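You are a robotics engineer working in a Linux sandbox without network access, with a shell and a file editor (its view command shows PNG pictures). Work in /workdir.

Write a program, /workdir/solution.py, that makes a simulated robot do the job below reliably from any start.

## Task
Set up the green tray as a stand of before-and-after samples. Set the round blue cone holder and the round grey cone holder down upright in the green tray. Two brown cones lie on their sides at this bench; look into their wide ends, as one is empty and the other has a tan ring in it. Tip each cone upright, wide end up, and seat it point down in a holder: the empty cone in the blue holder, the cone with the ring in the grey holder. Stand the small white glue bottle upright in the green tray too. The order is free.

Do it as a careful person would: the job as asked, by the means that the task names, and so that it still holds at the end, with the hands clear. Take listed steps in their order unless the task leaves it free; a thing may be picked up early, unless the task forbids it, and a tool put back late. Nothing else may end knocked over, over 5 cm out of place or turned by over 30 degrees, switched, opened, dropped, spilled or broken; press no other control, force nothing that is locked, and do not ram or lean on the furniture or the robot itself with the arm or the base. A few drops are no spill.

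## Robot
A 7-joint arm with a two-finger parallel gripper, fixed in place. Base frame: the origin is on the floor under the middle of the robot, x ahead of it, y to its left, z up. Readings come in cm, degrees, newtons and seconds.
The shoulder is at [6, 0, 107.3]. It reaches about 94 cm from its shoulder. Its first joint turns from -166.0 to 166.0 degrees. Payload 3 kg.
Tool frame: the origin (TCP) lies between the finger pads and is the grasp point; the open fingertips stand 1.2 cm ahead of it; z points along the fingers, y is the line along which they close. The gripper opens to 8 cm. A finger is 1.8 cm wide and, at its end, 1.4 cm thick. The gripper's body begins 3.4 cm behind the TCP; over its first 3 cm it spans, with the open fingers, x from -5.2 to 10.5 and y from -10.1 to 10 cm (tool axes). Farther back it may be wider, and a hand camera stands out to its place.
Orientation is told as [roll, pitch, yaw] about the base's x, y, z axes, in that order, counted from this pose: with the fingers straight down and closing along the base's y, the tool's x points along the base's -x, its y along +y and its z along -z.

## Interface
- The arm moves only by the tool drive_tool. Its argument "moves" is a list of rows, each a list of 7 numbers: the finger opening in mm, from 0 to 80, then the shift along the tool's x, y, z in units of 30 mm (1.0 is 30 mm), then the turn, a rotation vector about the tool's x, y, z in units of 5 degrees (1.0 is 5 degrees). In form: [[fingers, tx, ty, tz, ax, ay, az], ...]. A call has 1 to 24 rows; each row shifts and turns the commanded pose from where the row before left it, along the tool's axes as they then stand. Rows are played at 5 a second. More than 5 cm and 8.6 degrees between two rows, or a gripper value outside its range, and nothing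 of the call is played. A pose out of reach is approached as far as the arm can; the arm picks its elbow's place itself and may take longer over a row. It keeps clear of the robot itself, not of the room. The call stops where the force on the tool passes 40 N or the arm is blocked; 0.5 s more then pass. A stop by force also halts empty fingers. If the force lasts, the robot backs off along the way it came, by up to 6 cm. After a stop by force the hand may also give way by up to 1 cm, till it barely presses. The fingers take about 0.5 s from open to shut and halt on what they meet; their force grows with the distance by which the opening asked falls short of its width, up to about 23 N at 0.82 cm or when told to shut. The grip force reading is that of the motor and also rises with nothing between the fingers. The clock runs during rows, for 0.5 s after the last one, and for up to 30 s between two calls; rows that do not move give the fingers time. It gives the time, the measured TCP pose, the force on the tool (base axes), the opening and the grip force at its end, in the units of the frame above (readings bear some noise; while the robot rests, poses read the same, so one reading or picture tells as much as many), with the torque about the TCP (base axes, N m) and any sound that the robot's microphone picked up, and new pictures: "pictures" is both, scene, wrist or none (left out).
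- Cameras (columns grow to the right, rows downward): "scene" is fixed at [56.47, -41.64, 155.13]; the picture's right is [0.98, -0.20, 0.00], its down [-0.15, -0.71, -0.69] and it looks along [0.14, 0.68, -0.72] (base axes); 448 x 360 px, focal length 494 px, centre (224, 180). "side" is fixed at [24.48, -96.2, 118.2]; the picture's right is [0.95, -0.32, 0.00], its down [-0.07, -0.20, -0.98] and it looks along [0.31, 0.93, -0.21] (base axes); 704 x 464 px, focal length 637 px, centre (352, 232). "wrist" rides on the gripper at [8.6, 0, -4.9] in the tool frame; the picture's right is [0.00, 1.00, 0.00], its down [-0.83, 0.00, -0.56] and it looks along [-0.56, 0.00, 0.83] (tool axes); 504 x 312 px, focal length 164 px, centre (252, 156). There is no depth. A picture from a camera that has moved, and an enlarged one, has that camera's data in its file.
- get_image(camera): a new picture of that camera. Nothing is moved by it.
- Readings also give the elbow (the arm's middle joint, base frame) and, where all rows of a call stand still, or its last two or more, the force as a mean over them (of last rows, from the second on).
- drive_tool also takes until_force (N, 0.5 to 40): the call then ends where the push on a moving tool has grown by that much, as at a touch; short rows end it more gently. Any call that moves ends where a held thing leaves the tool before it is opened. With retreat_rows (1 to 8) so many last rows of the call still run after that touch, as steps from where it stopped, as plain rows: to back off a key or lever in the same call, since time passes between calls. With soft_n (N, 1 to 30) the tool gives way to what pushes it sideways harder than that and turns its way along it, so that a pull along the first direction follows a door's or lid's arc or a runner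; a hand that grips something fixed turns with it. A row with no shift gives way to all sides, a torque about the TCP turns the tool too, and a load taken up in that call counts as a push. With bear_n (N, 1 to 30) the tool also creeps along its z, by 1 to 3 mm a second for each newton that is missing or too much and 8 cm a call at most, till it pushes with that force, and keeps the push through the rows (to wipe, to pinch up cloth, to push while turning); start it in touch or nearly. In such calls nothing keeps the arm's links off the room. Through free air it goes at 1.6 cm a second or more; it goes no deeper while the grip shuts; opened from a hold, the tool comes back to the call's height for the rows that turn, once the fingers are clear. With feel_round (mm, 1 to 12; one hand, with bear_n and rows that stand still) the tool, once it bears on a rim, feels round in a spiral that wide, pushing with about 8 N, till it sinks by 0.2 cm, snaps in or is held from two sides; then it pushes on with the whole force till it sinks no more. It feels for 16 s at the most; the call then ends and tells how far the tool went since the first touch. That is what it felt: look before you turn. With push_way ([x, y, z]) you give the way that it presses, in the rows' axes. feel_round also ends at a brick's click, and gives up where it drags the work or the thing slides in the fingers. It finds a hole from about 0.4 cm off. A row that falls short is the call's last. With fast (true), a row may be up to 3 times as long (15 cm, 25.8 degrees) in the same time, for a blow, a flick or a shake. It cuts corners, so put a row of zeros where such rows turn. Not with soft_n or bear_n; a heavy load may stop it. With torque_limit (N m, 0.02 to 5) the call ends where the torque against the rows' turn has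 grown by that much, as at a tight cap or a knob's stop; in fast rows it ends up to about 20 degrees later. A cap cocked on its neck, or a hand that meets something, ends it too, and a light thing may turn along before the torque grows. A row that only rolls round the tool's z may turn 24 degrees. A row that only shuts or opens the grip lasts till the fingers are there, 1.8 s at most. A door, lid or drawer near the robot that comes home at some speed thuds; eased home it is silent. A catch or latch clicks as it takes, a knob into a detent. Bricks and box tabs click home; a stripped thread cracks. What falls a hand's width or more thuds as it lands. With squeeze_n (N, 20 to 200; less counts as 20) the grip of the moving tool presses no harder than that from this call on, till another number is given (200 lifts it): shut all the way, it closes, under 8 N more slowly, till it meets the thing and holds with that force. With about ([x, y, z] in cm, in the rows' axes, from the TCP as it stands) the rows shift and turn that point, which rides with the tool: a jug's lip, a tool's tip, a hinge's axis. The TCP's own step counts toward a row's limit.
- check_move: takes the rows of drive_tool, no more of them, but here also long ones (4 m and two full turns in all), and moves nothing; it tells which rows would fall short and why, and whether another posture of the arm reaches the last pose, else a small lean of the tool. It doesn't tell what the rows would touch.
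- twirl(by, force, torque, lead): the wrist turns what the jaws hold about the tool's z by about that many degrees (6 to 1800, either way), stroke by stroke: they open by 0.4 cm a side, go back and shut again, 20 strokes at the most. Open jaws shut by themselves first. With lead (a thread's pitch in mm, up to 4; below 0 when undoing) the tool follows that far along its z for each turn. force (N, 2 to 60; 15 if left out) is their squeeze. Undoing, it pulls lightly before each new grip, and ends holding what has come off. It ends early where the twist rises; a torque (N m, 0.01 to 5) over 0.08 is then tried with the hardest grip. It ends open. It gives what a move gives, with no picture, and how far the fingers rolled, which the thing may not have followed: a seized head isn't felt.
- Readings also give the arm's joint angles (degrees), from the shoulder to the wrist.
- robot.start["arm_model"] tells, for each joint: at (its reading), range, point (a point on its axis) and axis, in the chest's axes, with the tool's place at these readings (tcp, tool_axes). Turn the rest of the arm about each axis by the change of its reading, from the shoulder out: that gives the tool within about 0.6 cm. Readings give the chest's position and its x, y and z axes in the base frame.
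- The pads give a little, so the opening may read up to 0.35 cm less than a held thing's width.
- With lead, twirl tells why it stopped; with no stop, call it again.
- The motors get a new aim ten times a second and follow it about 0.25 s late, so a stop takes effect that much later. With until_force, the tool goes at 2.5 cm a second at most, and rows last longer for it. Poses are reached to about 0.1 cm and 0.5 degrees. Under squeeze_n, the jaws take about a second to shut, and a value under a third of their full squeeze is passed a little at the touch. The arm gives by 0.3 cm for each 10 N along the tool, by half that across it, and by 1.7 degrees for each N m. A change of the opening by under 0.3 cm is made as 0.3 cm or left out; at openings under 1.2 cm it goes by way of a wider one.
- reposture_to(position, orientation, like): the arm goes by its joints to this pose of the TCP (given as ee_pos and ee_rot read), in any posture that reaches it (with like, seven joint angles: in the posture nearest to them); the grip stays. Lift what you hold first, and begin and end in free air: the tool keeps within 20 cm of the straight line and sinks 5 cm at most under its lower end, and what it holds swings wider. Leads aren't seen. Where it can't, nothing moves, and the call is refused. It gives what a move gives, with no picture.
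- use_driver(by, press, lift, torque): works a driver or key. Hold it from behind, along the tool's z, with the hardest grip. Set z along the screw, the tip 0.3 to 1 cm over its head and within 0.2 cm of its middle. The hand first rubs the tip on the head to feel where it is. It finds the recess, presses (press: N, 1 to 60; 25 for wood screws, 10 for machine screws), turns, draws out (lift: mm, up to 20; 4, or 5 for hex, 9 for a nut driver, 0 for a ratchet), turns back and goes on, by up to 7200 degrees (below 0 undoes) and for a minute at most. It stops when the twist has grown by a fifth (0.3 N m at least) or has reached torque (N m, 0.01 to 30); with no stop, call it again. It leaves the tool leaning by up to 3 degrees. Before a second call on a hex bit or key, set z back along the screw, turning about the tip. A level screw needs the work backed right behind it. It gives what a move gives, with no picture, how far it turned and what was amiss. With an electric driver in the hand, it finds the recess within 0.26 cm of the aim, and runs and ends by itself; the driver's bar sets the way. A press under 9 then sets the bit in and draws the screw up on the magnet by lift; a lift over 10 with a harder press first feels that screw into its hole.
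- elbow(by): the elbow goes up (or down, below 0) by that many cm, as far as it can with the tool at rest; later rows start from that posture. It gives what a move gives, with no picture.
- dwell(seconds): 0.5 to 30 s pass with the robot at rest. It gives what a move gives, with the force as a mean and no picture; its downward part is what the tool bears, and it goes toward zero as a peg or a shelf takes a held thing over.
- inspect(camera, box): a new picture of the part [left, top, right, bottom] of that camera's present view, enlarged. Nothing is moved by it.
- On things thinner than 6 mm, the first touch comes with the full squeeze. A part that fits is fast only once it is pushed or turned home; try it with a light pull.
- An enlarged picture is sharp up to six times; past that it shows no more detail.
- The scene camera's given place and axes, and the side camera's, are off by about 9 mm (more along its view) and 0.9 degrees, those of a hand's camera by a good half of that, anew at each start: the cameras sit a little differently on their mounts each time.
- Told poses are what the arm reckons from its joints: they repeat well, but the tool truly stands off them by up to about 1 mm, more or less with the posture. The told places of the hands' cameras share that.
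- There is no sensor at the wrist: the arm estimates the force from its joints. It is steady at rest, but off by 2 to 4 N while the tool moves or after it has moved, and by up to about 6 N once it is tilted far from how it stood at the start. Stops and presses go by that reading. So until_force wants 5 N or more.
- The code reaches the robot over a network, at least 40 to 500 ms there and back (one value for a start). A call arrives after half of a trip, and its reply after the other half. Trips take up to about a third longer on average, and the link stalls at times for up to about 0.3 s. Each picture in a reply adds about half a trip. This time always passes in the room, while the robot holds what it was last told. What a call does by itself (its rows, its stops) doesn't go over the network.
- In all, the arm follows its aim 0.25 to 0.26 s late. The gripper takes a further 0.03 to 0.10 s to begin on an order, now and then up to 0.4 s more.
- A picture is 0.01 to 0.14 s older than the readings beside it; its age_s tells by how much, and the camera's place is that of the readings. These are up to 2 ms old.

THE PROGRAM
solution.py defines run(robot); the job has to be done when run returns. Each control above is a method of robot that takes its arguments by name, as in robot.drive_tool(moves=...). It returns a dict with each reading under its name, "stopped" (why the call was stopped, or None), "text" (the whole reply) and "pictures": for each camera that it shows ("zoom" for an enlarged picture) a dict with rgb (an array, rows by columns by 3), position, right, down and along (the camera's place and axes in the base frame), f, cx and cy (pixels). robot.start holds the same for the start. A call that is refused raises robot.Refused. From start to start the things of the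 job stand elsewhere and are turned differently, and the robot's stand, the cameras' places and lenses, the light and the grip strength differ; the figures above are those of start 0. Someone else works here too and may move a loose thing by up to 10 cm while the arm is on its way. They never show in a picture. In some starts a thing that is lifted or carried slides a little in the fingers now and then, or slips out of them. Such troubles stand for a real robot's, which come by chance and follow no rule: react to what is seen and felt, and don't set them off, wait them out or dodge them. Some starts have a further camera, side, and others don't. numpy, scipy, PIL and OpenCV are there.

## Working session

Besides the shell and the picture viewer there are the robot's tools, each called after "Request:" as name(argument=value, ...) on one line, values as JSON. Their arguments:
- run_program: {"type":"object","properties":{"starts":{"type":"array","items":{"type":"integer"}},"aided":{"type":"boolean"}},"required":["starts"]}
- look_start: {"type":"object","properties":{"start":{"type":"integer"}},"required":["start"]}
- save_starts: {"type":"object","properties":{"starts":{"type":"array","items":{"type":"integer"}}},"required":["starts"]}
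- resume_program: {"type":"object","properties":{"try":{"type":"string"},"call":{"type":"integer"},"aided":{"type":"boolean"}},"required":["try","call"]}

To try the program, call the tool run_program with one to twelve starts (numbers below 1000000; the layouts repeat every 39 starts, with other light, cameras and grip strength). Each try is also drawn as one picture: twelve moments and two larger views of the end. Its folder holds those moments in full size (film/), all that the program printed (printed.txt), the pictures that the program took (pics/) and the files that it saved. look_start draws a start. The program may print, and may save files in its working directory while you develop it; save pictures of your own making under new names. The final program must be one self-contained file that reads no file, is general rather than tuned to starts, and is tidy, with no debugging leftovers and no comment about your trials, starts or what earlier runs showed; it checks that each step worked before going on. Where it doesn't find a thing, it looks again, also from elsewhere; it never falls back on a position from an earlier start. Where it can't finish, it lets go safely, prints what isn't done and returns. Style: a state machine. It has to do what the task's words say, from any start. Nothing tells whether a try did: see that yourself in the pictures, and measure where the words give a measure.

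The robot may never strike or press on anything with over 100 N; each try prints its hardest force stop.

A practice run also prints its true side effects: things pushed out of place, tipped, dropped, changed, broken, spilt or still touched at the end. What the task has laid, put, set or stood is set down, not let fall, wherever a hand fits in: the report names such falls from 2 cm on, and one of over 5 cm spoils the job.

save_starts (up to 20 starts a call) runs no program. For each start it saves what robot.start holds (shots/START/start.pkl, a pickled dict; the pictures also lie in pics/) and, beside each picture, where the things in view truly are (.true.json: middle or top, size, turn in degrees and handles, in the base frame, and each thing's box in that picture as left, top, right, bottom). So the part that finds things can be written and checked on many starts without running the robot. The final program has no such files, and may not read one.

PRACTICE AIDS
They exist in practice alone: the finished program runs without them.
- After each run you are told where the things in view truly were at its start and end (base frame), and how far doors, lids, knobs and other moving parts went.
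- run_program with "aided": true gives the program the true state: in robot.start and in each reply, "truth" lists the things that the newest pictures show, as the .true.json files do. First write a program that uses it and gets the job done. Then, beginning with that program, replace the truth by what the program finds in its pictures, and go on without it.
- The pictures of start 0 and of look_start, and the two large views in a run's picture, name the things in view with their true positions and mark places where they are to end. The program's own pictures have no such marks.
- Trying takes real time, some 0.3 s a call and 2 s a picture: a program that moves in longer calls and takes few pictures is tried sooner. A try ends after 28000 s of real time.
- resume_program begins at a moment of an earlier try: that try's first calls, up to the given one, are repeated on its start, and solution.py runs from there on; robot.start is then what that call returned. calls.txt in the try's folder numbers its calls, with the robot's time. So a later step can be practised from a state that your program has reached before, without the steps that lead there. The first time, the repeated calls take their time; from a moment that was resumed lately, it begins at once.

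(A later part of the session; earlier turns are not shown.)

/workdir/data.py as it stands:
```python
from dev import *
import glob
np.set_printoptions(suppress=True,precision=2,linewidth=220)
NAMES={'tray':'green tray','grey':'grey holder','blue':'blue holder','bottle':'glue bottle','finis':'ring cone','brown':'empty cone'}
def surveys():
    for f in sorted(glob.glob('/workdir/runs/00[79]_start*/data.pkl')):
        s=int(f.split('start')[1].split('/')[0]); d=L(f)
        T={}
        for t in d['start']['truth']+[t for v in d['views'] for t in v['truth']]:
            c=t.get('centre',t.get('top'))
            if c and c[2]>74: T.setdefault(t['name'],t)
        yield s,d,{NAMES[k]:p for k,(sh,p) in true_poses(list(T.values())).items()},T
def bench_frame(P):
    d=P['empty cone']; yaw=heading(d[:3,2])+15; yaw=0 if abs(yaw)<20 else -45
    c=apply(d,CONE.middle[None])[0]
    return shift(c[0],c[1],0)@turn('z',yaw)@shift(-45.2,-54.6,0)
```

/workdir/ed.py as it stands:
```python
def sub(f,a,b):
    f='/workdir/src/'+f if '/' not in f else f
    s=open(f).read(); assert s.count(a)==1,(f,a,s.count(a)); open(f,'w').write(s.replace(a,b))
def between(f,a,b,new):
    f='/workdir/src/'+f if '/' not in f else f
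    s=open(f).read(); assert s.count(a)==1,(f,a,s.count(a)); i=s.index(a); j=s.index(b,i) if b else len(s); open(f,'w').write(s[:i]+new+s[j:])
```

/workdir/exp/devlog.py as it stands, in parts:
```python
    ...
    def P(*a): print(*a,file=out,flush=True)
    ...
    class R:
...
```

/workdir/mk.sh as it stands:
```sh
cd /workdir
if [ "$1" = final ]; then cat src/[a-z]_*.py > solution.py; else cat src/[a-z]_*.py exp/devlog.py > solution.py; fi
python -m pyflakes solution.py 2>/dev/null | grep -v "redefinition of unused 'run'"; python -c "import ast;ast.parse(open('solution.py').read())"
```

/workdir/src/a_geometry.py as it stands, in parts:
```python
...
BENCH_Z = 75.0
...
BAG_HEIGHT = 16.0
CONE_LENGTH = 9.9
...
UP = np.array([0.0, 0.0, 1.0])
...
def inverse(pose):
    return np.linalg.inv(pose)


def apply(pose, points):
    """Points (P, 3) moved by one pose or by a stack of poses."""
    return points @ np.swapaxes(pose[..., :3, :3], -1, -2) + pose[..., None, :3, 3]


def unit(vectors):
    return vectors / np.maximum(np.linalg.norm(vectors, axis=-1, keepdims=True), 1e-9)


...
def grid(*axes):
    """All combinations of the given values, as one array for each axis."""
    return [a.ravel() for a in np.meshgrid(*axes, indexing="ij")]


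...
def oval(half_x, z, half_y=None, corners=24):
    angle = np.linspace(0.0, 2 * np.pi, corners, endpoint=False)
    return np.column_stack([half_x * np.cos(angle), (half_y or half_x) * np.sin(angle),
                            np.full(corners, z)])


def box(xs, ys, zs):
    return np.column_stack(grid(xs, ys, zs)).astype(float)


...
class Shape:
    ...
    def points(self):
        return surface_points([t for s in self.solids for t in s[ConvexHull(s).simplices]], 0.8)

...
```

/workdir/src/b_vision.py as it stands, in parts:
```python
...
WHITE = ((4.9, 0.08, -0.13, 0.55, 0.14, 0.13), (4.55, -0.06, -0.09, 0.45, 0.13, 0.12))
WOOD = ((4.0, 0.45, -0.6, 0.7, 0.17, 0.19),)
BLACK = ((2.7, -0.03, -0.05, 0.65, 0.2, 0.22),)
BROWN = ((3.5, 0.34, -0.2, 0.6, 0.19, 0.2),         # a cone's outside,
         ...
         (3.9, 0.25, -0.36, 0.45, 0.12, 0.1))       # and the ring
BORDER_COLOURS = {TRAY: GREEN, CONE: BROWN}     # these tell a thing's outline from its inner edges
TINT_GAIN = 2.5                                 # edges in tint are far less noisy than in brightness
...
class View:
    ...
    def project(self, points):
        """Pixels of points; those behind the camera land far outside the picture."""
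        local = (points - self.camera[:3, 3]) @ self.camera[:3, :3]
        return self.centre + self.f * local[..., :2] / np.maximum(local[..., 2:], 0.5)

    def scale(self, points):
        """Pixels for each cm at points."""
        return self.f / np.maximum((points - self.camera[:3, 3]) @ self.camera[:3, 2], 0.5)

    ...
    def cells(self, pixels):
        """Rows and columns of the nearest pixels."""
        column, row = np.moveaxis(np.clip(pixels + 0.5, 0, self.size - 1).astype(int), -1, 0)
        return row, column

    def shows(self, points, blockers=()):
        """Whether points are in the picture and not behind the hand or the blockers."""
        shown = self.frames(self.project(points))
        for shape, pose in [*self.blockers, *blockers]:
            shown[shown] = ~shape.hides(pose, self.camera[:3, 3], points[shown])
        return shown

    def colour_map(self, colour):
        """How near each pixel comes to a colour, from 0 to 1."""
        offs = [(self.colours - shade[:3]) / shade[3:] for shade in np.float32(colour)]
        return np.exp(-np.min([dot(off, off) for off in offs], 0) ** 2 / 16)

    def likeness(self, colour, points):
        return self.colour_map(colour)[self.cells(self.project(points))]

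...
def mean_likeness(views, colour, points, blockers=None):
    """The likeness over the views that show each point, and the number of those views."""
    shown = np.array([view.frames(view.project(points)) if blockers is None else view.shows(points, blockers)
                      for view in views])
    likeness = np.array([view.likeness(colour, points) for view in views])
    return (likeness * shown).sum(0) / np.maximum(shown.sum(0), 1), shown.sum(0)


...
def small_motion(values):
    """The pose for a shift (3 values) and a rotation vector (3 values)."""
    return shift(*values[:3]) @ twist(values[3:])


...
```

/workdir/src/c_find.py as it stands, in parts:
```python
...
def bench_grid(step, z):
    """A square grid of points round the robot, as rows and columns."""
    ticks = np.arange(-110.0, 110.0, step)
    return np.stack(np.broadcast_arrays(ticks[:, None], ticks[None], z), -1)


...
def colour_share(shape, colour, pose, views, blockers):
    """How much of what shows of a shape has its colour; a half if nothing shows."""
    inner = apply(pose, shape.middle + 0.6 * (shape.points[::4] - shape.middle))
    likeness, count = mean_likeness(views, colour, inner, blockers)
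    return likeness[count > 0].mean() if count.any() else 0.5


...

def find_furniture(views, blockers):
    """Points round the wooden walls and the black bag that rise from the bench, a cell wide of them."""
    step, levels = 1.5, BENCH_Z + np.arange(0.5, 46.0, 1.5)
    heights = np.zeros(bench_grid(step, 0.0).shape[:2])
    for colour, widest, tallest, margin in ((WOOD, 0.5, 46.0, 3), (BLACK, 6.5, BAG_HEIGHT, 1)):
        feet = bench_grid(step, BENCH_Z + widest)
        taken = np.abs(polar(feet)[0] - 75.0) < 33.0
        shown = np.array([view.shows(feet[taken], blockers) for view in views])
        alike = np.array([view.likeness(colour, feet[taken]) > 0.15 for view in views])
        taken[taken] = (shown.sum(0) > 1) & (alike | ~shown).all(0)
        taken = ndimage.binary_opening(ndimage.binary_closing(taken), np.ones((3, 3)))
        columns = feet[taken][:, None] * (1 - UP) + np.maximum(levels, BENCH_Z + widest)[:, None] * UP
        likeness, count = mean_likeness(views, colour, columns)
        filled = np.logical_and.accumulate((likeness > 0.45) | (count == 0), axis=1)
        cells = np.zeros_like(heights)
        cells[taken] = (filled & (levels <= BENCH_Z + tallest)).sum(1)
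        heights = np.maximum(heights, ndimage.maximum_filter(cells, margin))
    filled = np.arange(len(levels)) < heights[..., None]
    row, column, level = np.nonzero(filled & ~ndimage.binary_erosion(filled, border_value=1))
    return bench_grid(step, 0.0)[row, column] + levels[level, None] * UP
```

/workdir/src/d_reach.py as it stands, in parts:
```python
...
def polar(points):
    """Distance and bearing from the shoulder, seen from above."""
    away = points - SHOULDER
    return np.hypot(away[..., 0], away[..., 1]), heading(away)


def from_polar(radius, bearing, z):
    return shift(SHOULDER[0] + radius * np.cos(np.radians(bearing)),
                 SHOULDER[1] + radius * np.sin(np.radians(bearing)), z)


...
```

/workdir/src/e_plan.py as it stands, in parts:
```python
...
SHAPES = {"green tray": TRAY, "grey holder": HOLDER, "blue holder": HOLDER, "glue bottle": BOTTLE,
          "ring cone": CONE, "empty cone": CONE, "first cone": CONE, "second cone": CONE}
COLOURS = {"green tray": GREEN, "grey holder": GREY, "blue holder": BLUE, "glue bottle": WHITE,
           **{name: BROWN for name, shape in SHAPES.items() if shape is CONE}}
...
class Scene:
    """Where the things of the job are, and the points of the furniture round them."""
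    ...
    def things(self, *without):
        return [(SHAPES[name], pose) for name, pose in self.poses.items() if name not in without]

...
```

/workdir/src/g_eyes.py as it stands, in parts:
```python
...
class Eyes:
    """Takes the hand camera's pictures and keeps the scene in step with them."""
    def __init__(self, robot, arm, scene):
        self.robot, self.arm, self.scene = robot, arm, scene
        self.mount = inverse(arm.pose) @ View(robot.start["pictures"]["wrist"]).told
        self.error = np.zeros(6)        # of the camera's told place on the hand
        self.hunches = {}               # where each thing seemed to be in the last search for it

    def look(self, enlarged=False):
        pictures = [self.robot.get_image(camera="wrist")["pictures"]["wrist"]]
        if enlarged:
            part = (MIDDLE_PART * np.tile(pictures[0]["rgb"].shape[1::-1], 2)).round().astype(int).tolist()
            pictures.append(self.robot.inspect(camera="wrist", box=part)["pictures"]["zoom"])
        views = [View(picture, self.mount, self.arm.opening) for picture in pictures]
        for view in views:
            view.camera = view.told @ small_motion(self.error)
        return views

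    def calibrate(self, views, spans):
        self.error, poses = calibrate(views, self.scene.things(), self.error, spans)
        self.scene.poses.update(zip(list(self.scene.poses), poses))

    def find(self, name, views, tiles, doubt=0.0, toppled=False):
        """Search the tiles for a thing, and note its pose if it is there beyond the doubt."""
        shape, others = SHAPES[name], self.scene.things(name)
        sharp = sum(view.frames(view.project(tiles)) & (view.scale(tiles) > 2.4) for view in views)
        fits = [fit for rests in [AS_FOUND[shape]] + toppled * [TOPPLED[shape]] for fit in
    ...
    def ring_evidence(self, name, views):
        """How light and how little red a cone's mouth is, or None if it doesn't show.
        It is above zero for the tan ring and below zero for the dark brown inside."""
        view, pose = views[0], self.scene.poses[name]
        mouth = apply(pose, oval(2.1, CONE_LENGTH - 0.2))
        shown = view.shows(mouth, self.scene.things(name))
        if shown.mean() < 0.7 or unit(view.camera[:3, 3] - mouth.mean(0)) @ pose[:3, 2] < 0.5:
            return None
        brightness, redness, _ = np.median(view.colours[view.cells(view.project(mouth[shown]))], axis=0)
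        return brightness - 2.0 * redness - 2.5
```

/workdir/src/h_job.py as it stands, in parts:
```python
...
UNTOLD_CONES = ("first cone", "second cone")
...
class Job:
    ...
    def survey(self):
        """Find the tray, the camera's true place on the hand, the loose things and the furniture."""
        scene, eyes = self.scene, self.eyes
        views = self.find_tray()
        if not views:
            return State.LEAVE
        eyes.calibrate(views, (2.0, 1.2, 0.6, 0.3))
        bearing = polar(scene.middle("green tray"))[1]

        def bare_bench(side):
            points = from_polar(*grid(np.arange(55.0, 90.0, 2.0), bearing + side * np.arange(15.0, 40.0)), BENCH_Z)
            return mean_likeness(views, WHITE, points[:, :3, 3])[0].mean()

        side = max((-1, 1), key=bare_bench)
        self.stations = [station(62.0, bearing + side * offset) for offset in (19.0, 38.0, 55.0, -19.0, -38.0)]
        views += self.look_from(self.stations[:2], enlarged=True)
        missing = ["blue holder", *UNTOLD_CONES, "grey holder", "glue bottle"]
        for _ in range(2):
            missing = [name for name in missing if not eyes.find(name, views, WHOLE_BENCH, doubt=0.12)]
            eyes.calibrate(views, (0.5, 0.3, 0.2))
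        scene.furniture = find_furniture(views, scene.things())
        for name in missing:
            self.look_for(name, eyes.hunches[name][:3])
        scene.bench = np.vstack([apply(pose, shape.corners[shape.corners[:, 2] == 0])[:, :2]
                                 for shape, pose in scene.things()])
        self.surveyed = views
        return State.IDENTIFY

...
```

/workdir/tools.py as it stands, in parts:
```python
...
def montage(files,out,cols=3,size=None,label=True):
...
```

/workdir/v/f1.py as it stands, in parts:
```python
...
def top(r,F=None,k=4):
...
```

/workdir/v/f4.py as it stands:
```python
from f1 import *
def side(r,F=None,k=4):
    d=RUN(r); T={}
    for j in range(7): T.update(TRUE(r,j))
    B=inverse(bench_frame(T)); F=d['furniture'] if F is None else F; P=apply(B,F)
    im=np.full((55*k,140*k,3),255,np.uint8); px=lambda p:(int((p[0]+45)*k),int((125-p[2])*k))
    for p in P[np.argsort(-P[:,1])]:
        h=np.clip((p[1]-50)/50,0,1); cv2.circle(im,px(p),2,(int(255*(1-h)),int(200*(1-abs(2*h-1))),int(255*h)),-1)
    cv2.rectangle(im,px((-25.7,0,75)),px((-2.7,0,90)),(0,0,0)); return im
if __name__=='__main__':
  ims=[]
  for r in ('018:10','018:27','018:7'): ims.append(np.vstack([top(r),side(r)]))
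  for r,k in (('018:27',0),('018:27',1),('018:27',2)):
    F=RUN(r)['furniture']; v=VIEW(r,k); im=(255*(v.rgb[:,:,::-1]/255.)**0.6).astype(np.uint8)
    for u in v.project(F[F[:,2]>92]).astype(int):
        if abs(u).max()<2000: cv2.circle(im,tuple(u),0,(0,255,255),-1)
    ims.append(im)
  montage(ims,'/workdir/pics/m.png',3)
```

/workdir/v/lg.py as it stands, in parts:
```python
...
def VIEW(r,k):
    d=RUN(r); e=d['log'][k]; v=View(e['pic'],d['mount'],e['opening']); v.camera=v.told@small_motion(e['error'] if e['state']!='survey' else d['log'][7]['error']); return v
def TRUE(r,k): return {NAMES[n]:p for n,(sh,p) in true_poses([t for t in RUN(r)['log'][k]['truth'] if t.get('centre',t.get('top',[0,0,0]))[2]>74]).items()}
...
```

View /workdir/pics/m.png

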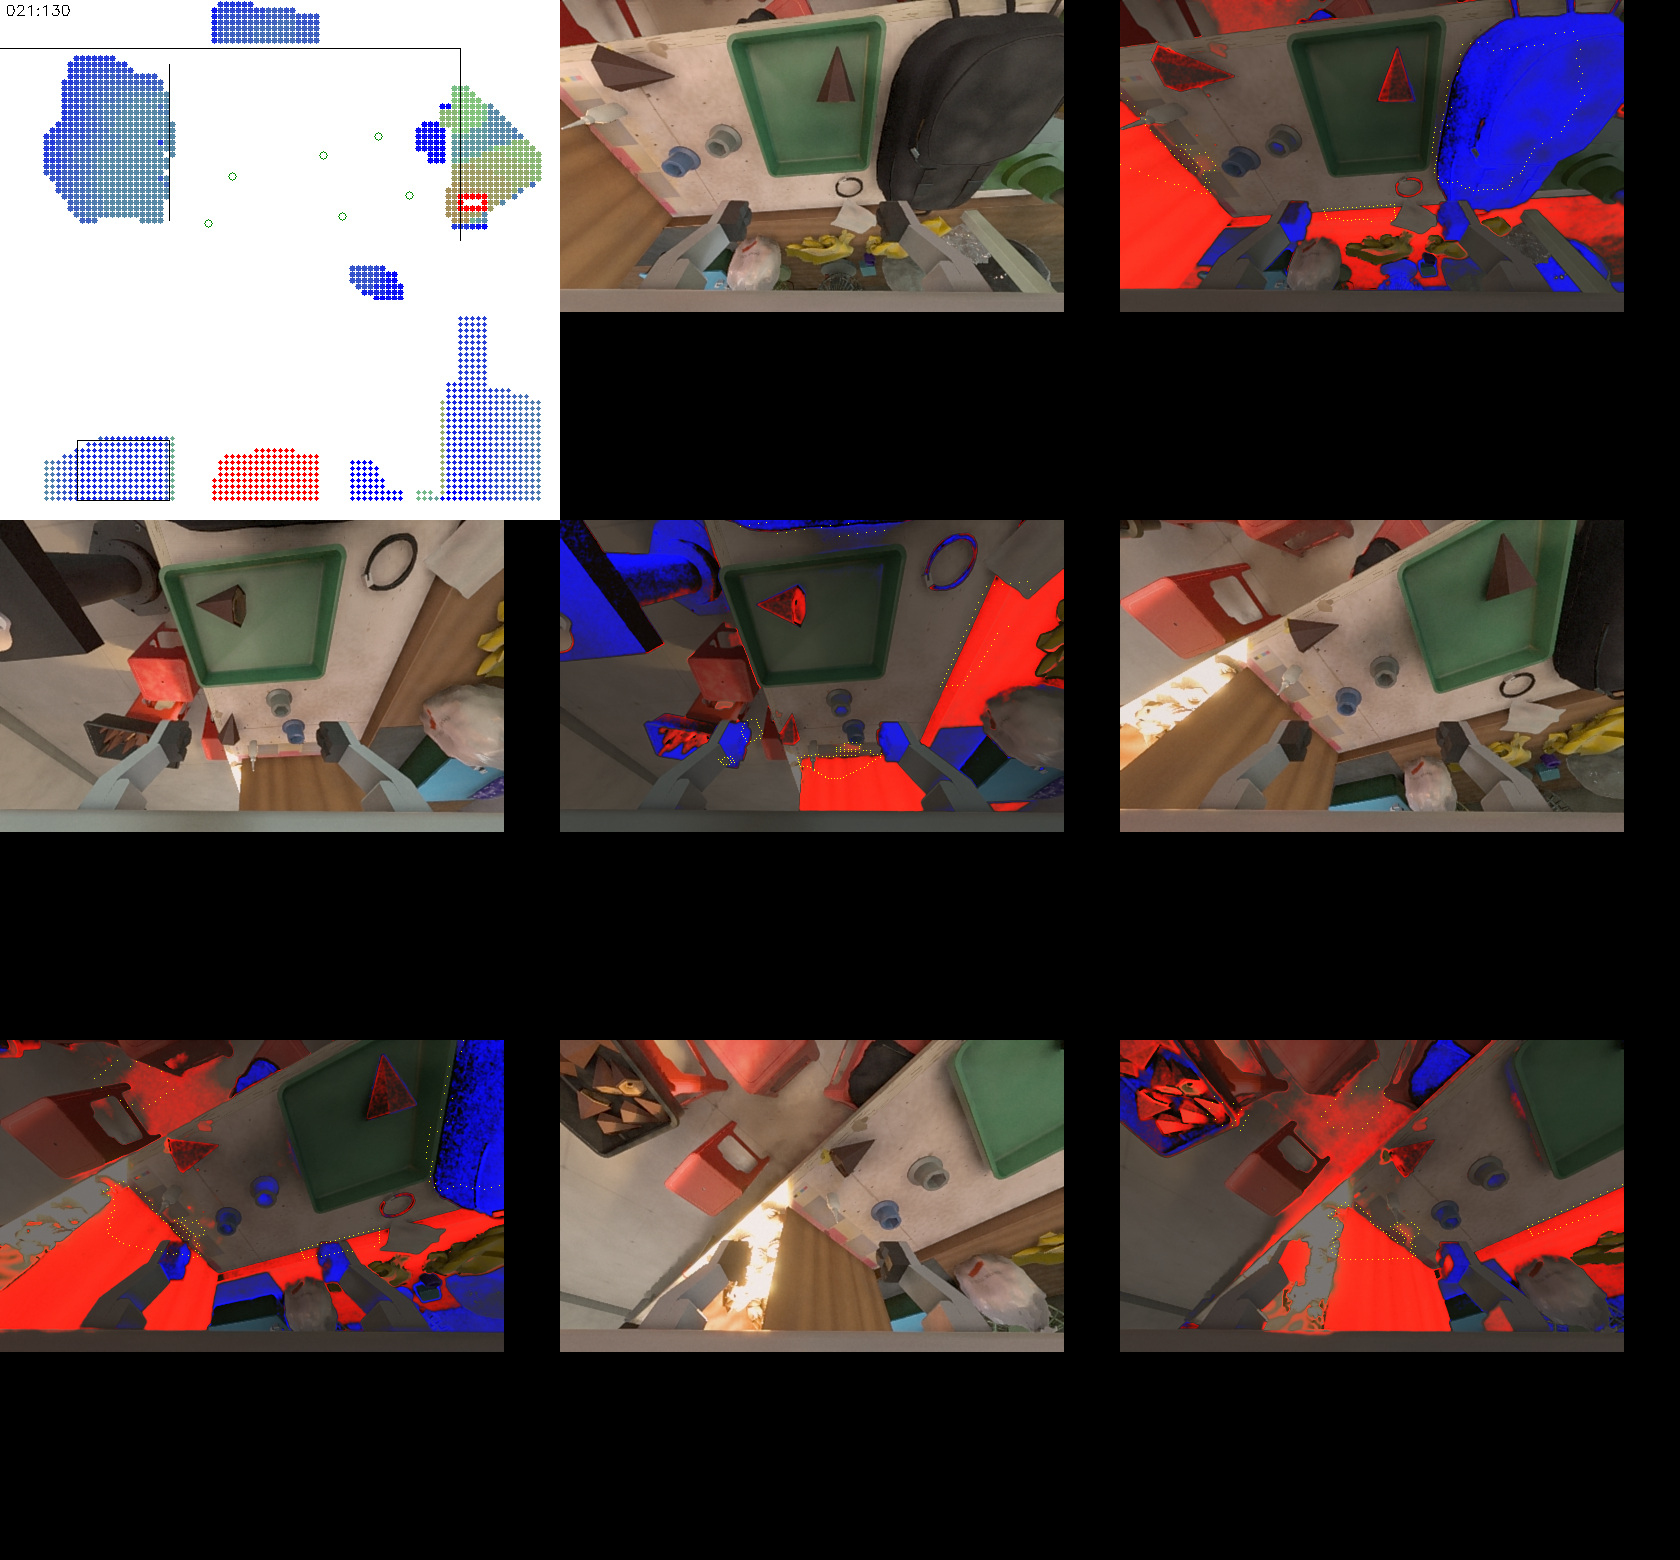

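```bash
cd /workdir/v; export OMP_NUM_THREADS=1 OPENBLAS_NUM_THREADS=1; cat > f7.py <<'E'
from lg import *
import glob,pickle
def runs(*gs):
    o={}
    for g in gs:
        for f in sorted(glob.glob('/workdir/runs/%s_start*/data.pkl'%g)):
            s=f.split('start')[1].split('/')[0]; o[s]='%s:%s'%(f.split('/')[3][:3],s)
    return list(o.values())
def frame(r):
    T={}
    for j in range(7): T.update(TRUE(r,j))
    return bench_frame(T),T
if __name__=='__main__':
  for r in runs('01[3-9]','02[1-9]'):
    try: B,T=frame(r)
    except Exception as e: print(r,'skip'); continue
    V=[VIEW(r,k) for k in range(7)]
    wall=apply(B,box([69.3],np.arange(58,90,2.),np.arange(78,100,2.))); bench=apply(B,box(np.arange(28,58,2.),np.arange(55,92,2.),[75.]))
    floor=apply(B,box(np.arange(30,75,2.),np.arange(20,46,2.),[75.]))
    def col(P):
        return np.vstack([v.colours[v.cells(v.project(P[v.shows(P)]))] for v in V])
    w,b,f=col(wall),col(bench),col(floor); lk=np.mean(np.hstack([v.likeness(WOOD,floor[v.shows(floor)]) for v in V])>0.45)
    print('%-8s wall %s bench %s rel %s sd %s | floor rel %s like %.2f'%(r,np.median(w,0),np.median(b,0),np.median(w,0)-np.median(b,0),(np.percentile(w,90,0)-np.percentile(w,10,0))/2,np.median(f,0)-np.median(b,0),lk))
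E
python f7.py > o1.txt; awk 'NR%2==0' o1.txt | cut -c1-170
```

```text
019:1    wall [ 4.08  0.41 -0.53] bench [ 4.83  0.12 -0.07] rel [-0.74  0.29 -0.46] sd [0.15 0.04 0.03] | floor rel [-0.66  0.16 -0.12] like 0.03
013:11   wall [ 4.24  0.39 -0.52] bench [ 5.01  0.11 -0.09] rel [-0.77  0.28 -0.43] sd [0.12 0.03 0.03] | floor rel [-0.56  0.1  -0.06] like 0.01
013:13   wall [ 4.32  0.43 -0.59] bench [ 5.05  0.16 -0.15] rel [-0.73  0.27 -0.43] sd [0.14 0.03 0.03] | floor rel [-0.55  0.09 -0.08] like 0.02
013:15   wall [ 4.1   0.41 -0.61] bench [ 4.84  0.17 -0.18] rel [-0.74  0.24 -0.43] sd [0.15 0.03 0.03] | floor rel [-0.45  0.1  -0.09] like 0.05
019:9    wall [ 4.28  0.48 -0.63] bench [ 4.95  0.23 -0.19] rel [-0.67  0.25 -0.44] sd [0.15 0.03 0.03] | floor rel [-0.45  0.13 -0.09] like 0.20
017:19   wall [ 4.39  0.47 -0.53] bench [ 5.07  0.19 -0.1 ] rel [-0.68  0.27 -0.43] sd [0.16 0.04 0.02] | floor rel [-0.54  0.14 -0.09] like 0.03
017:21   wall [ 4.08  0.39 -0.52] bench [ 4.76  0.13 -0.06] rel [-0.68  0.26 -0.46] sd [0.13 0.04 0.03] | floor rel [-0.58  0.14 -0.11] like 0.01
017:23   wall [ 4.2   0.41 -0.6 ] bench [ 4.89  0.16 -0.18] rel [-0.69  0.26 -0.43] sd [0.17 0.04 0.04] | floor rel [-0.4   0.09 -0.08] like 0.04
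018:25   wall [ 4.04  0.39 -0.55] bench [ 4.78  0.12 -0.09] rel [-0.75  0.27 -0.46] sd [0.14 0.04 0.04] | floor rel [-0.6   0.15 -0.11] like 0.02
019:27   wall [ 4.05  0.42 -0.57] bench [ 4.79  0.16 -0.11] rel [-0.74  0.26 -0.46] sd [0.13 0.04 0.03] | floor rel [-0.6   0.12 -0.11] like 0.02
018:29   wall [ 4.04  0.38 -0.61] bench [ 4.77  0.12 -0.16] rel [-0.73  0.25 -0.45] sd [0.15 0.04 0.04] | floor rel [-0.55  0.1  -0.09] like 0.05
018:32   wall [ 4.    0.44 -0.59] bench [ 4.67  0.17 -0.11] rel [-0.66  0.27 -0.48] sd [0.15 0.04 0.04] | floor rel [-0.63  0.17 -0.14] like 0.14
018:4    wall [ 4.42  0.38 -0.49] bench [ 5.11  0.1  -0.06] rel [-0.69  0.28 -0.43] sd [0.14 0.03 0.03] | floor rel [-0.51  0.13 -0.07] like 0.01
019:34   wall [ 4.3   0.34 -0.52] bench [ 4.94  0.1  -0.07] rel [-0.64  0.24 -0.45] sd [0.15 0.03 0.03] | floor rel [-0.47  0.18 -0.12] like 0.01
019:36   wall [ 4.12  0.39 -0.52] bench [ 4.9   0.11 -0.07] rel [-0.78  0.28 -0.45] sd [0.12 0.04 0.03] | floor rel [-0.52  0.09 -0.07] like 0.01
019:6    wall [ 3.99  0.44 -0.57] bench [ 4.63  0.19 -0.12] rel [-0.64  0.25 -0.45] sd [0.12 0.04 0.04] | floor rel [-0.5   0.13 -0.12] like 0.10
021:120  wall [ 4.1   0.36 -0.54] bench [ 4.81  0.1  -0.08] rel [-0.71  0.26 -0.45] sd [0.14 0.04 0.04] | floor rel [-0.53  0.13 -0.09] like 0.01
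021:125  wall [ 4.15  0.39 -0.51] bench [ 4.83  0.14 -0.04] rel [-0.68  0.25 -0.47] sd [0.18 0.04 0.04] | floor rel [-0.5   0.16 -0.14] like 0.01
021:129  wall [ 4.28  0.41 -0.62] bench [ 5.06  0.15 -0.19] rel [-0.78  0.26 -0.43] sd [0.13 0.04 0.03] | floor rel [-0.71  0.12 -0.1 ] like 0.07
021:131  wall [ 4.16  0.45 -0.55] bench [ 4.83  0.17 -0.11] rel [-0.67  0.28 -0.43] sd [0.2  0.03 0.03] | floor rel [-0.51  0.12 -0.06] like 0.01
021:134  wall [ 4.02  0.4  -0.56] bench [ 4.77  0.15 -0.14] rel [-0.75  0.25 -0.42] sd [0.14 0.03 0.03] | floor rel [-0.51  0.11 -0.08] like 0.02
021:154  wall [ 4.29  0.44 -0.55] bench [ 4.97  0.17 -0.11] rel [-0.67  0.27 -0.44] sd [0.16 0.03 0.03] | floor rel [-0.5   0.13 -0.08] like 0.02
```

```bash
cd /workdir; export OMP_NUM_THREADS=1 OPENBLAS_NUM_THREADS=1; python - <<'E'
from ed import *
sub('b_vision.py','''WOOD = ((4.0, 0.45, -0.6, 0.7, 0.17, 0.19),)
''','''WOOD = ((4.1, 0.42, -0.57, 0.7, 0.12, 0.11),)
''')
sub('b_vision.py','''BORDER_COLOURS = {''','''BARE_BENCH = np.array([4.87, 0.145, -0.11])     # in the light that these colours hold for
BORDER_COLOURS = {''')
sub('b_vision.py','''    def colour_map(self, colour):''','''    def colours_at(self, points, blockers=()):
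        """The colours of those points that show."""
        return self.colours[self.cells(self.project(points[self.shows(points, blockers)]))]

    def take_off(self, cast):
        self.colours = self.colours - np.float32(cast)
        self.colour_map.cache_clear()

    def colour_map(self, colour):''')
sub('g_eyes.py','''        self.hunches = {} ''','''        self.cast = np.zeros(3)         # of its colours
        self.hunches = {} ''')
sub('g_eyes.py','''            view.camera = view.told @ small_motion(self.error)
        return views
''','''            view.camera = view.told @ small_motion(self.error)
            view.take_off(self.cast)
        return views

    def balance(self, views, bench):
        """Measure the colour cast at points that are mostly bare bench, and take it off the pictures."""
        cast = np.median(np.vstack([view.colours_at(bench) for view in views]), axis=0) - BARE_BENCH
        self.cast += cast
        for view in views:
            view.take_off(cast)
''')
between('g_eyes.py','        mouth = apply(pose, oval(2.1','        return brightness','''        mouth = apply(pose, oval(2.1, CONE_LENGTH - 0.2))
        colours = view.colours_at(mouth, self.scene.things(name))
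        if len(colours) < 0.7 * len(mouth) or unit(view.camera[:3, 3] - mouth.mean(0)) @ pose[:3, 2] < 0.5:
            return None
        brightness, redness, _ = np.median(colours, axis=0)
''')
between('h_job.py','        def bare_bench(side):','        self.stations = [','''        beside = {side: from_polar(*grid(np.arange(60.0, 90.0, 2.0), bearing + side * np.arange(15.0, 32.0)),
                                   BENCH_Z)[:, :3, 3] for side in (-1, 1)}
        side = max(beside, key=lambda side: mean_likeness(views, WHITE, beside[side])[0].mean())
        eyes.balance(views, beside[side])
''')
between('c_find.py','def find_furniture','    filled = np.arange(len(levels))','''def find_furniture(views, blockers):
    """Points round the tall wooden walls and the black bag that rise from the bench, a cell wide of them."""
    step, levels = 1.5, BENCH_Z + np.arange(0.5, 46.0, 1.5)

    def rise(colour, widest):
        """For each cell of the bench, how many levels over it have the colour."""
        feet = bench_grid(step, BENCH_Z + widest)
        taken = np.abs(polar(feet)[0] - 75.0) < 33.0
        shown = np.array([view.shows(feet[taken], blockers) for view in views])
        alike = np.array([view.likeness(colour, feet[taken]) > 0.15 for view in views])
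        taken[taken] = (shown.sum(0) > 1) & (alike | ~shown).all(0)
        taken = ndimage.binary_opening(ndimage.binary_closing(taken), np.ones((3, 3)))
        columns = feet[taken][:, None] * (1 - UP) + np.maximum(levels, BENCH_Z + widest)[:, None] * UP
        likeness, count = mean_likeness(views, colour, columns)
        heights = np.zeros(taken.shape)
        heights[taken] = np.logical_and.accumulate((likeness > 0.45) | (count == 0), axis=1).sum(1)
        return heights

    wall = ndimage.binary_dilation(rise(WOOD, 0.5) * step > 15.0, np.ones((3, 3)))
    heights = np.where(wall, len(levels), np.minimum(rise(BLACK, 6.5), BAG_HEIGHT / step))
''')
E
bash mk.sh; cd v; cat > f8.py <<'E'
from f7 import *
from f4 import top,side
import multiprocessing as mp
def survey_views(r,n=7):
    d=RUN(r); V=[VIEW(r,k) for k in range(n)]; P=next(x for x in d['log'] if x['state']!='survey')['poses']
    bearing=polar(P['green tray'][:3,3])[1]
    beside = {s: from_polar(*grid(np.arange(60.0, 90.0, 2.0), bearing + s * np.arange(15.0, 32.0)),BENCH_Z)[:, :3, 3] for s in (-1, 1)}
    sc={s:mean_likeness(V[:3], WHITE, beside[s])[0].mean() for s in beside}
    E=Eyes.__new__(Eyes); E.cast=np.zeros(3); E.balance(V[:3],beside[max(sc,key=sc.get)])
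    for v in V[3:]: v.take_off(E.cast)
    return V,P,E.cast,sc
def one(r):
    try: B,T=frame(r)
    except Exception: return r+' skip',None
    V,P,cast,sc=survey_views(r); F=find_furniture(V,[(SHAPES[a],p) for a,p in P.items()]); Q=apply(inverse(B),F)
    ph=((Q[:,0]>1)&(Q[:,0]<65)&(Q[:,1]<96))|(Q[:,1]<46)
    wall=apply(B,box([69.3],np.arange(54,90,1.),[77,90,110.])); wall=wall[polar(wall)[0]<100]
    bag=apply(B,box([-4],np.arange(58,85,1.),[80,85.]))
    dw=KDTree(F).query(wall)[0]; db=KDTree(F).query(bag)[0]
    w=Q[(Q[:,0]>55)&(Q[:,1]<90)&(Q[:,1]>46)]
    return '%-8s cast %s side %.2f/%.2f phantom %3d wall max %.1f face %.1f front %.1f bag %.1f'%(r,cast,sc[-1],sc[1],ph.sum(),dw.max(),w[:,0].min(),w[:,1].min(),db.max()),np.vstack([top(r,F),side(r,F)])
if __name__=='__main__':
    cv2.setNumThreads(1)
    with mp.Pool(2) as Pl: R=Pl.map(one,runs(*sys.argv[1:]),1)
    print('\n'.join(t for t,_ in R)); pickle.dump(R,open('f8.pkl','wb'))
E
python f8.py '01[3-9]' '02[1-9]' | cut -c1-130
```

```text
019:0    cast [ 0.09  0.03 -0.04] side 0.89/0.16 phantom   0 wall max 2.1 face 66.8 front 54.5 bag 2.7
019:1    cast [-0.01 -0.02  0.04] side 0.86/0.05 phantom   0 wall max 1.0 face 70.0 front 54.5 bag 2.9
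019:10   cast [-0.07  0.   -0.05] side 0.82/0.04 phantom   0 wall max 2.2 face 70.0 front 56.0 bag 2.1
013:11   cast [ 0.13 -0.03  0.02] side 0.87/0.03 phantom   0 wall max 1.3 face 68.5 front 55.0 bag 3.6
013:12   cast [ 0.11 -0.01  0.01] side 0.86/0.03 phantom   0 wall max 1.3 face 68.5 front 55.0 bag 3.2
013:13   cast [ 0.28  0.02 -0.04] side 0.90/0.07 phantom   0 wall max 1.3 face 68.5 front 55.0 bag 2.1
013:14   cast [-0.01  0.02 -0.04] side 0.92/0.03 phantom   0 wall max 1.3 face 68.5 front 55.0 bag 3.6
013:15   cast [ 0.04  0.04 -0.07] side 0.91/0.02 phantom   0 wall max 1.9 face 66.8 front 54.5 bag 3.4
013:5    cast [ 0.04 -0.13  0.08] side 0.81/0.08 phantom   0 wall max 1.8 face 66.8 front 55.0 bag 3.0
019:9    cast [ 0.17  0.09 -0.09] side 0.74/0.09 phantom   0 wall max 2.3 face 67.9 front 54.4 bag 3.1
017:16   cast [0.2  0.03 0.01] side 0.90/0.05 phantom   0 wall max 1.3 face 68.5 front 55.0 bag 3.6
017:19   cast [0.19 0.05 0.  ] side 0.77/0.08 phantom   0 wall max 1.1 face 68.5 front 54.5 bag 3.6
017:20   cast [-0.06  0.05 -0.08] side 0.79/0.01 phantom   0 wall max 1.3 face 70.0 front 55.0 bag 3.6
017:21   cast [-0.2  -0.01  0.04] side 0.80/0.06 phantom   0 wall max 2.2 face 68.5 front 56.0 bag 3.5
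017:22   cast [-0.09 -0.   -0.01] side 0.81/0.01 phantom   0 wall max 1.3 face 68.5 front 55.0 bag 3.6
017:23   cast [ 0.12  0.02 -0.07] side 0.93/0.03 phantom   0 wall max 2.3 face 67.8 front 54.5 bag 3.0
018:24   cast [ 0.06 -0.02  0.03] side 0.95/0.02 phantom   0 wall max 2.3 face 66.8 front 54.4 bag 3.1
018:25   cast [-0.08 -0.02  0.02] side 0.82/0.01 phantom   0 wall max 1.3 face 68.5 front 55.0 bag 3.6
017:26   cast [ 0.15 -0.01  0.02] side 0.87/0.05 phantom   0 wall max 2.8 face 66.8 front 54.7 bag 2.7
019:27   cast [-0.07  0.02 -0.01] side 0.93/0.01 phantom   0 wall max 1.9 face 67.8 front 54.5 bag 3.0
017:28   cast [-0.03 -0.    0.01] side 0.82/0.03 phantom   0 wall max 1.3 face 68.5 front 55.0 bag 3.6
018:29   cast [-0.01 -0.02 -0.06] side 0.89/0.04 phantom   0 wall max 2.2 face 68.5 front 56.0 bag 2.1
018:30   cast [ 0.13 -0.02  0.02] side 0.94/0.04 phantom   0 wall max 3.8 face 67.9 front 55.4 bag 2.2
018:32   cast [-0.12  0.02  0.  ] side 0.85/0.01 phantom   0 wall max 1.3 face 68.5 front 55.0 bag 2.1
018:33   cast [ 0.04 -0.06  0.06] side 0.88/0.02 phantom   0 wall max 1.3 face 68.5 front 55.0 bag 2.1
018:4    cast [ 0.33 -0.04  0.05] side 0.92/0.09 phantom   0 wall max 2.3 face 67.8 front 54.5 bag 3.0
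018:7    cast [0.18 0.   0.03] side 0.87/0.04 phantom   0 wall max 1.3 face 68.5 front 55.0 bag 3.6
019:34   cast [ 0.07 -0.04  0.03] side 0.86/0.03 phantom   0 wall max 1.3 face 68.5 front 55.0 bag 3.5
019:35   cast [-0.14  0.02 -0.  ] side 0.92/0.01 phantom   0 wall max 2.3 face 67.9 front 54.4 bag 3.1
019:36   cast [ 0.08 -0.04  0.04] side 0.93/0.02 phantom   0 wall max 1.3 face 68.5 front 55.0 bag 3.6
019:38   cast [-0.09  0.05 -0.1 ] side 0.82/0.01 phantom   0 wall max 1.3 face 68.5 front 55.0 bag 3.6
019:6    cast [-0.25  0.05 -0.01] side 0.72/0.12 phantom   0 wall max 1.3 face 68.5 front 55.0 bag 3.6
021:119  cast [-0.08  0.02 -0.03] side 0.83/0.02 phantom   0 wall max 3.4 face 68.5 front 55.0 bag 2.1
021:120  cast [ 0.   -0.04  0.02] side 0.85/0.02 phantom   0 wall max 1.9 face 66.8 front 54.5 bag 2.2
021:122  cast [-0.03 -0.02  0.02] side 0.80/0.09 phantom   0 wall max 1.8 face 67.8 front 54.0 bag 3.1
021:125  cast [ 0.1  -0.    0.07] side 0.92/0.02 phantom   0 wall max 2.7 face 66.8 front 54.4 bag 3.1
021:128  cast [ 0.04  0.02 -0.07] side 0.84/0.03 phantom   0 wall max 1.3 face 68.5 front 55.0 bag 2.1
021:129  cast [ 0.17  0.01 -0.09] side 0.85/0.04 phantom   0 wall max 1.3 face 68.5 front 55.0 bag 3.2
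021:130  cast [-0.05  0.1  -0.08] side 0.71/0.02 phantom   0 wall max 1.3 face 68.5 front 55.0 bag 2.5
021:131  cast [ 0.1   0.03 -0.01] side 0.92/0.03 phantom   0 wall max 1.3 face 68.5 front 55.0 bag 2.1
021:132  cast [ 0.2  -0.01  0.  ] side 0.96/0.03 phantom   0 wall max 3.7 face 67.9 front 55.4 bag 3.4
021:134  cast [-0.06  0.   -0.03] side 0.93/0.01 phantom   0 wall max 1.3 face 68.5 front 55.0 bag 3.6
021:135  cast [ 0.04 -0.02  0.01] side 0.94/0.01 phantom   0 wall max 1.3 face 68.5 front 55.0 bag 3.5
021:154  cast [ 0.14  0.03 -0.  ] side 0.83/0.06 phantom   0 wall max 1.3 face 68.5 front 55.0 bag 3.6
```

```bash
cd /workdir/v; export OMP_NUM_THREADS=1 OPENBLAS_NUM_THREADS=1; cat > f9.py <<'E'
from f8 import *
def wallcells(views,blockers,step,thr,op,dil,widest=0.5):
    levels = BENCH_Z + np.arange(0.5, 18.0, 1.5); colour=WOOD
    feet = bench_grid(step, BENCH_Z + widest)
    taken = np.abs(polar(feet)[0] - 75.0) < 33.0
    shown = np.array([view.shows(feet[taken], blockers) for view in views])
    alike = np.array([view.likeness(colour, feet[taken]) > thr for view in views])
    taken[taken] = (shown.sum(0) > 1) & (alike | ~shown).all(0)
    taken = ndimage.binary_opening(ndimage.binary_closing(taken), np.ones((op, op)))
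    columns = feet[taken][:, None] * (1 - UP) + np.maximum(levels, BENCH_Z + widest)[:, None] * UP
    likeness, count = mean_likeness(views, colour, columns)
    h = np.zeros(taken.shape); h[taken] = np.logical_and.accumulate((likeness > 0.45) | (count == 0), axis=1).sum(1)
    return feet[ndimage.binary_dilation(h>10,np.ones((dil,dil)))]
VAR=[(1.5,0.15,3,3),(1.5,0.15,1,3),(1.5,0.02,1,3),(1.5,0.02,3,3),(1.0,0.15,1,3),(1.0,0.02,1,3),(1.0,0.02,2,3),(1.0,0.15,1,5),(1.0,0.002,1,3)]
def one(r):
    try: B,T=frame(r)
    except Exception: return None
    V,P,cast,sc=survey_views(r); o=[]
    for var in VAR:
        Q=apply(inverse(B),wallcells(V,[(SHAPES[a],p) for a,p in P.items()],*var))
        ph=((Q[:,0]>1)&(Q[:,0]<64)&(Q[:,1]<96))|(Q[:,1]<46)
        w=Q[(Q[:,0]>55)&(Q[:,1]<90)&(Q[:,1]>46)]
        faces=[w[np.abs(w[:,1]-y)<1.6,0].min(initial=99) for y in (57,62,67,72,77)]
        o.append([ph.sum(),min(faces),max(faces),w[w[:,0]<71.5,1].min(initial=99)])
    return o
if __name__=='__main__':
    cv2.setNumThreads(1)
    with mp.Pool(2) as Pl: R=np.array([x for x in Pl.map(one,runs('01[3-9]','02[1-9]'),1) if x])
    for k,var in enumerate(VAR): print(var,'phantom',(R[:,k,0]>0).sum(),'face min',np.percentile(R[:,k,1],[0,50]),'face max',np.percentile(R[:,k,2],[50,90,100]),'front',np.percentile(R[:,k,3],[0,50,90,100]))
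E
python f9.py
```

```text
(1.5, 0.15, 3, 3) phantom 0 face min [66.77 68.5 ] face max [68.5  70.76 99.  ] front [53.96 55.   55.52 57.57]
(1.5, 0.15, 1, 3) phantom 0 face min [66.77 68.5 ] face max [68.5 70.  99. ] front [53.4  55.   55.32 56.  ]
(1.5, 0.02, 1, 3) phantom 0 face min [66.77 68.5 ] face max [68.5 70.  99. ] front [53.33 55.   55.   56.  ]
(1.5, 0.02, 3, 3) phantom 0 face min [66.77 68.5 ] face max [68.5 70.  99. ] front [53.96 55.   55.02 56.  ]
(1.0, 0.15, 1, 3) phantom 0 face min [67.12 68.  ] face max [69. 70. 99.] front [54.32 55.   55.   56.  ]
(1.0, 0.02, 1, 3) phantom 0 face min [67.12 68.  ] face max [69.   69.79 99.  ] front [54.32 55.   55.   56.  ]
(1.0, 0.02, 2, 3) phantom 0 face min [67.12 68.  ] face max [69.   69.79 99.  ] front [54.32 55.   55.   56.  ]
(1.0, 0.15, 1, 5) phantom 0 face min [65.71 67.  ] face max [68.   68.88 99.  ] front [52.9 54.  54.  55. ]
(1.0, 0.002, 1, 3) phantom 0 face min [67.12 68.  ] face max [69.   69.22 99.  ] front [54.32 55.   55.   56.  ]
```

```bash
cd /workdir/v; export OMP_NUM_THREADS=1 OPENBLAS_NUM_THREADS=1; cat > f10.py <<'E'
from f8 import *
ims=[]
for r in ('021:130','019:27'):
    B,T=frame(r); d=RUN(r); c=apply(B,np.array([[69.3,54.5,80.]]))[0]
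    ks=sorted(range(len(d['log'])),key=lambda k:-(lambda v: v.scale(c)*v.shows(c[None])[0])(VIEW(r,k)))[:3]
    for k in ks:
        v=VIEW(r,k); im=cv2.resize(v.rgb[:,:,::-1],None,fx=2,fy=2); 
        for y,col in ((53.5,(0,0,255)),(55,(0,255,0))):
            for u in v.project(apply(B,np.vstack([box([69.3],[y],np.arange(75,110,1.)),box([69.3],np.arange(55,80,1.),[75])]))):
                if abs(u).max()<2000: cv2.circle(im,tuple((2*u+0.5).astype(int)),1,col,-1)
        u=np.clip((2*v.project(c)).astype(int),200,[im.shape[1]-200,im.shape[0]-200]); ims.append(im[u[1]-200:u[1]+200,u[0]-200:u[0]+200])
montage(ims,'/workdir/pics/m.png',3)
E
python f10.py
```

```text
(no output)
```

View /workdir/pics/m.png

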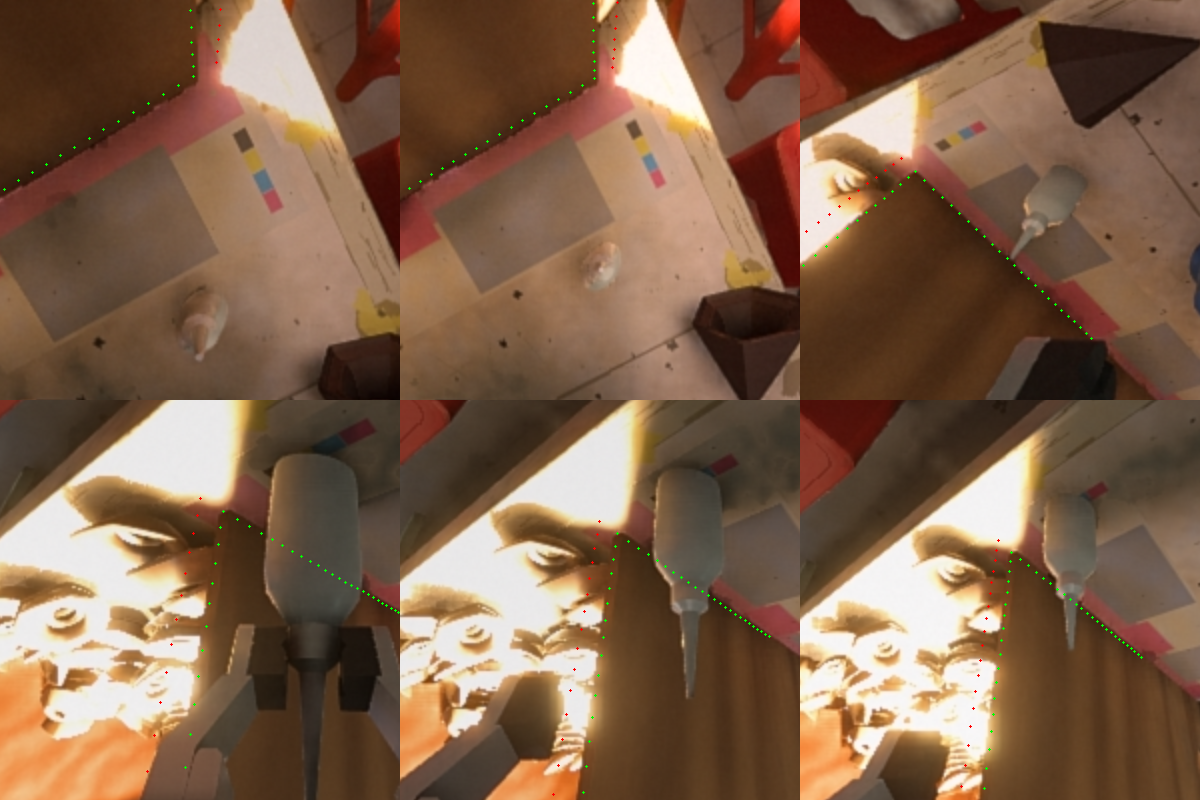

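```bash
cd /workdir; export OMP_NUM_THREADS=1 OPENBLAS_NUM_THREADS=1; python - <<'E'
from ed import *
sub('c_find.py','def rise(colour, widest):','def rise(colour, widest, least):')
sub('c_find.py','feet[taken]) > 0.15 for','feet[taken]) > least for')
sub('c_find.py','rise(WOOD, 0.5)','rise(WOOD, 0.5, 0.02)')
sub('c_find.py','rise(BLACK, 6.5)','rise(BLACK, 6.5, 0.15)')
sub('c_find.py','''"""For each cell of the bench, how many levels over it have the colour."""''','''"""For each cell whose foot has the colour in all pictures, how many levels over it have it too."""''')
E
bash mk.sh; cd v; cat > s5.py <<'E'
from f8 import *
def one(r):
    d=RUN(r)
    try: V,P,cast,sc=survey_views(r)
    except Exception: return None
    V0=[VIEW(r,k) for k in range(7)]; o=[]
    for W in (V0,V):
        for n in ('green tray','blue holder','grey holder','first cone','second cone','glue bottle'):
            if n not in P: o.append(np.nan); continue
            o.append(colour_share(SHAPES[n],COLOURS[n],P[n],W,[(SHAPES[a],p) for a,p in P.items() if a!=n]))
    ev=[]
    for k,e in enumerate(d['log']):
        if e['state']=='identify':
            for c in (0*cast,cast):
                v=VIEW(r,k); v.take_off(c); E=Eyes.__new__(Eyes); E.scene=Scene(); E.scene.poses=e['poses']
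                x=[(E.ring_evidence(n,[v]),n) for n in UNTOLD_CONES if n in e['poses'] and np.linalg.norm(e['poses'][n][:3,3]-v.tool[:3,3])<25]
                ev+=[y for y,_ in x if y is not None]
    return o,ev
if __name__=='__main__':
    cv2.setNumThreads(1)
    with mp.Pool(2) as Pl: R=[x for x in Pl.map(one,runs('01[3-9]','02[1-9]'),1) if x]
    A=np.array([x[0] for x in R]); print(np.nanmin(A,0).reshape(2,-1)); print(np.nanmedian(A,0).reshape(2,-1))
    ev=np.array([x[1] for x in R if len(x[1])==4]); print(len(ev))
    for k in (0,1): e=np.sort(ev[:,k::2],1); print(np.percentile(e[:,0],[0,50,100]),np.percentile(e[:,1],[0,50,100]),(e[:,1]-e[:,0]).min())
E
python s5.py
```

```text
[[0.8  0.85 0.71 0.88 0.82 0.89]
 [0.83 0.97 0.85 0.92 0.89 0.87]]
[[0.88 0.97 0.92 0.97 0.98 0.98]
 [0.89 0.98 0.94 0.98 0.99 0.98]]
43
[-1.97 -1.1  -0.55] [-0.1   0.37  0.74] 0.97371864
[-1.8  -1.14 -0.68] [0.05 0.33 1.  ] 0.97371864
```

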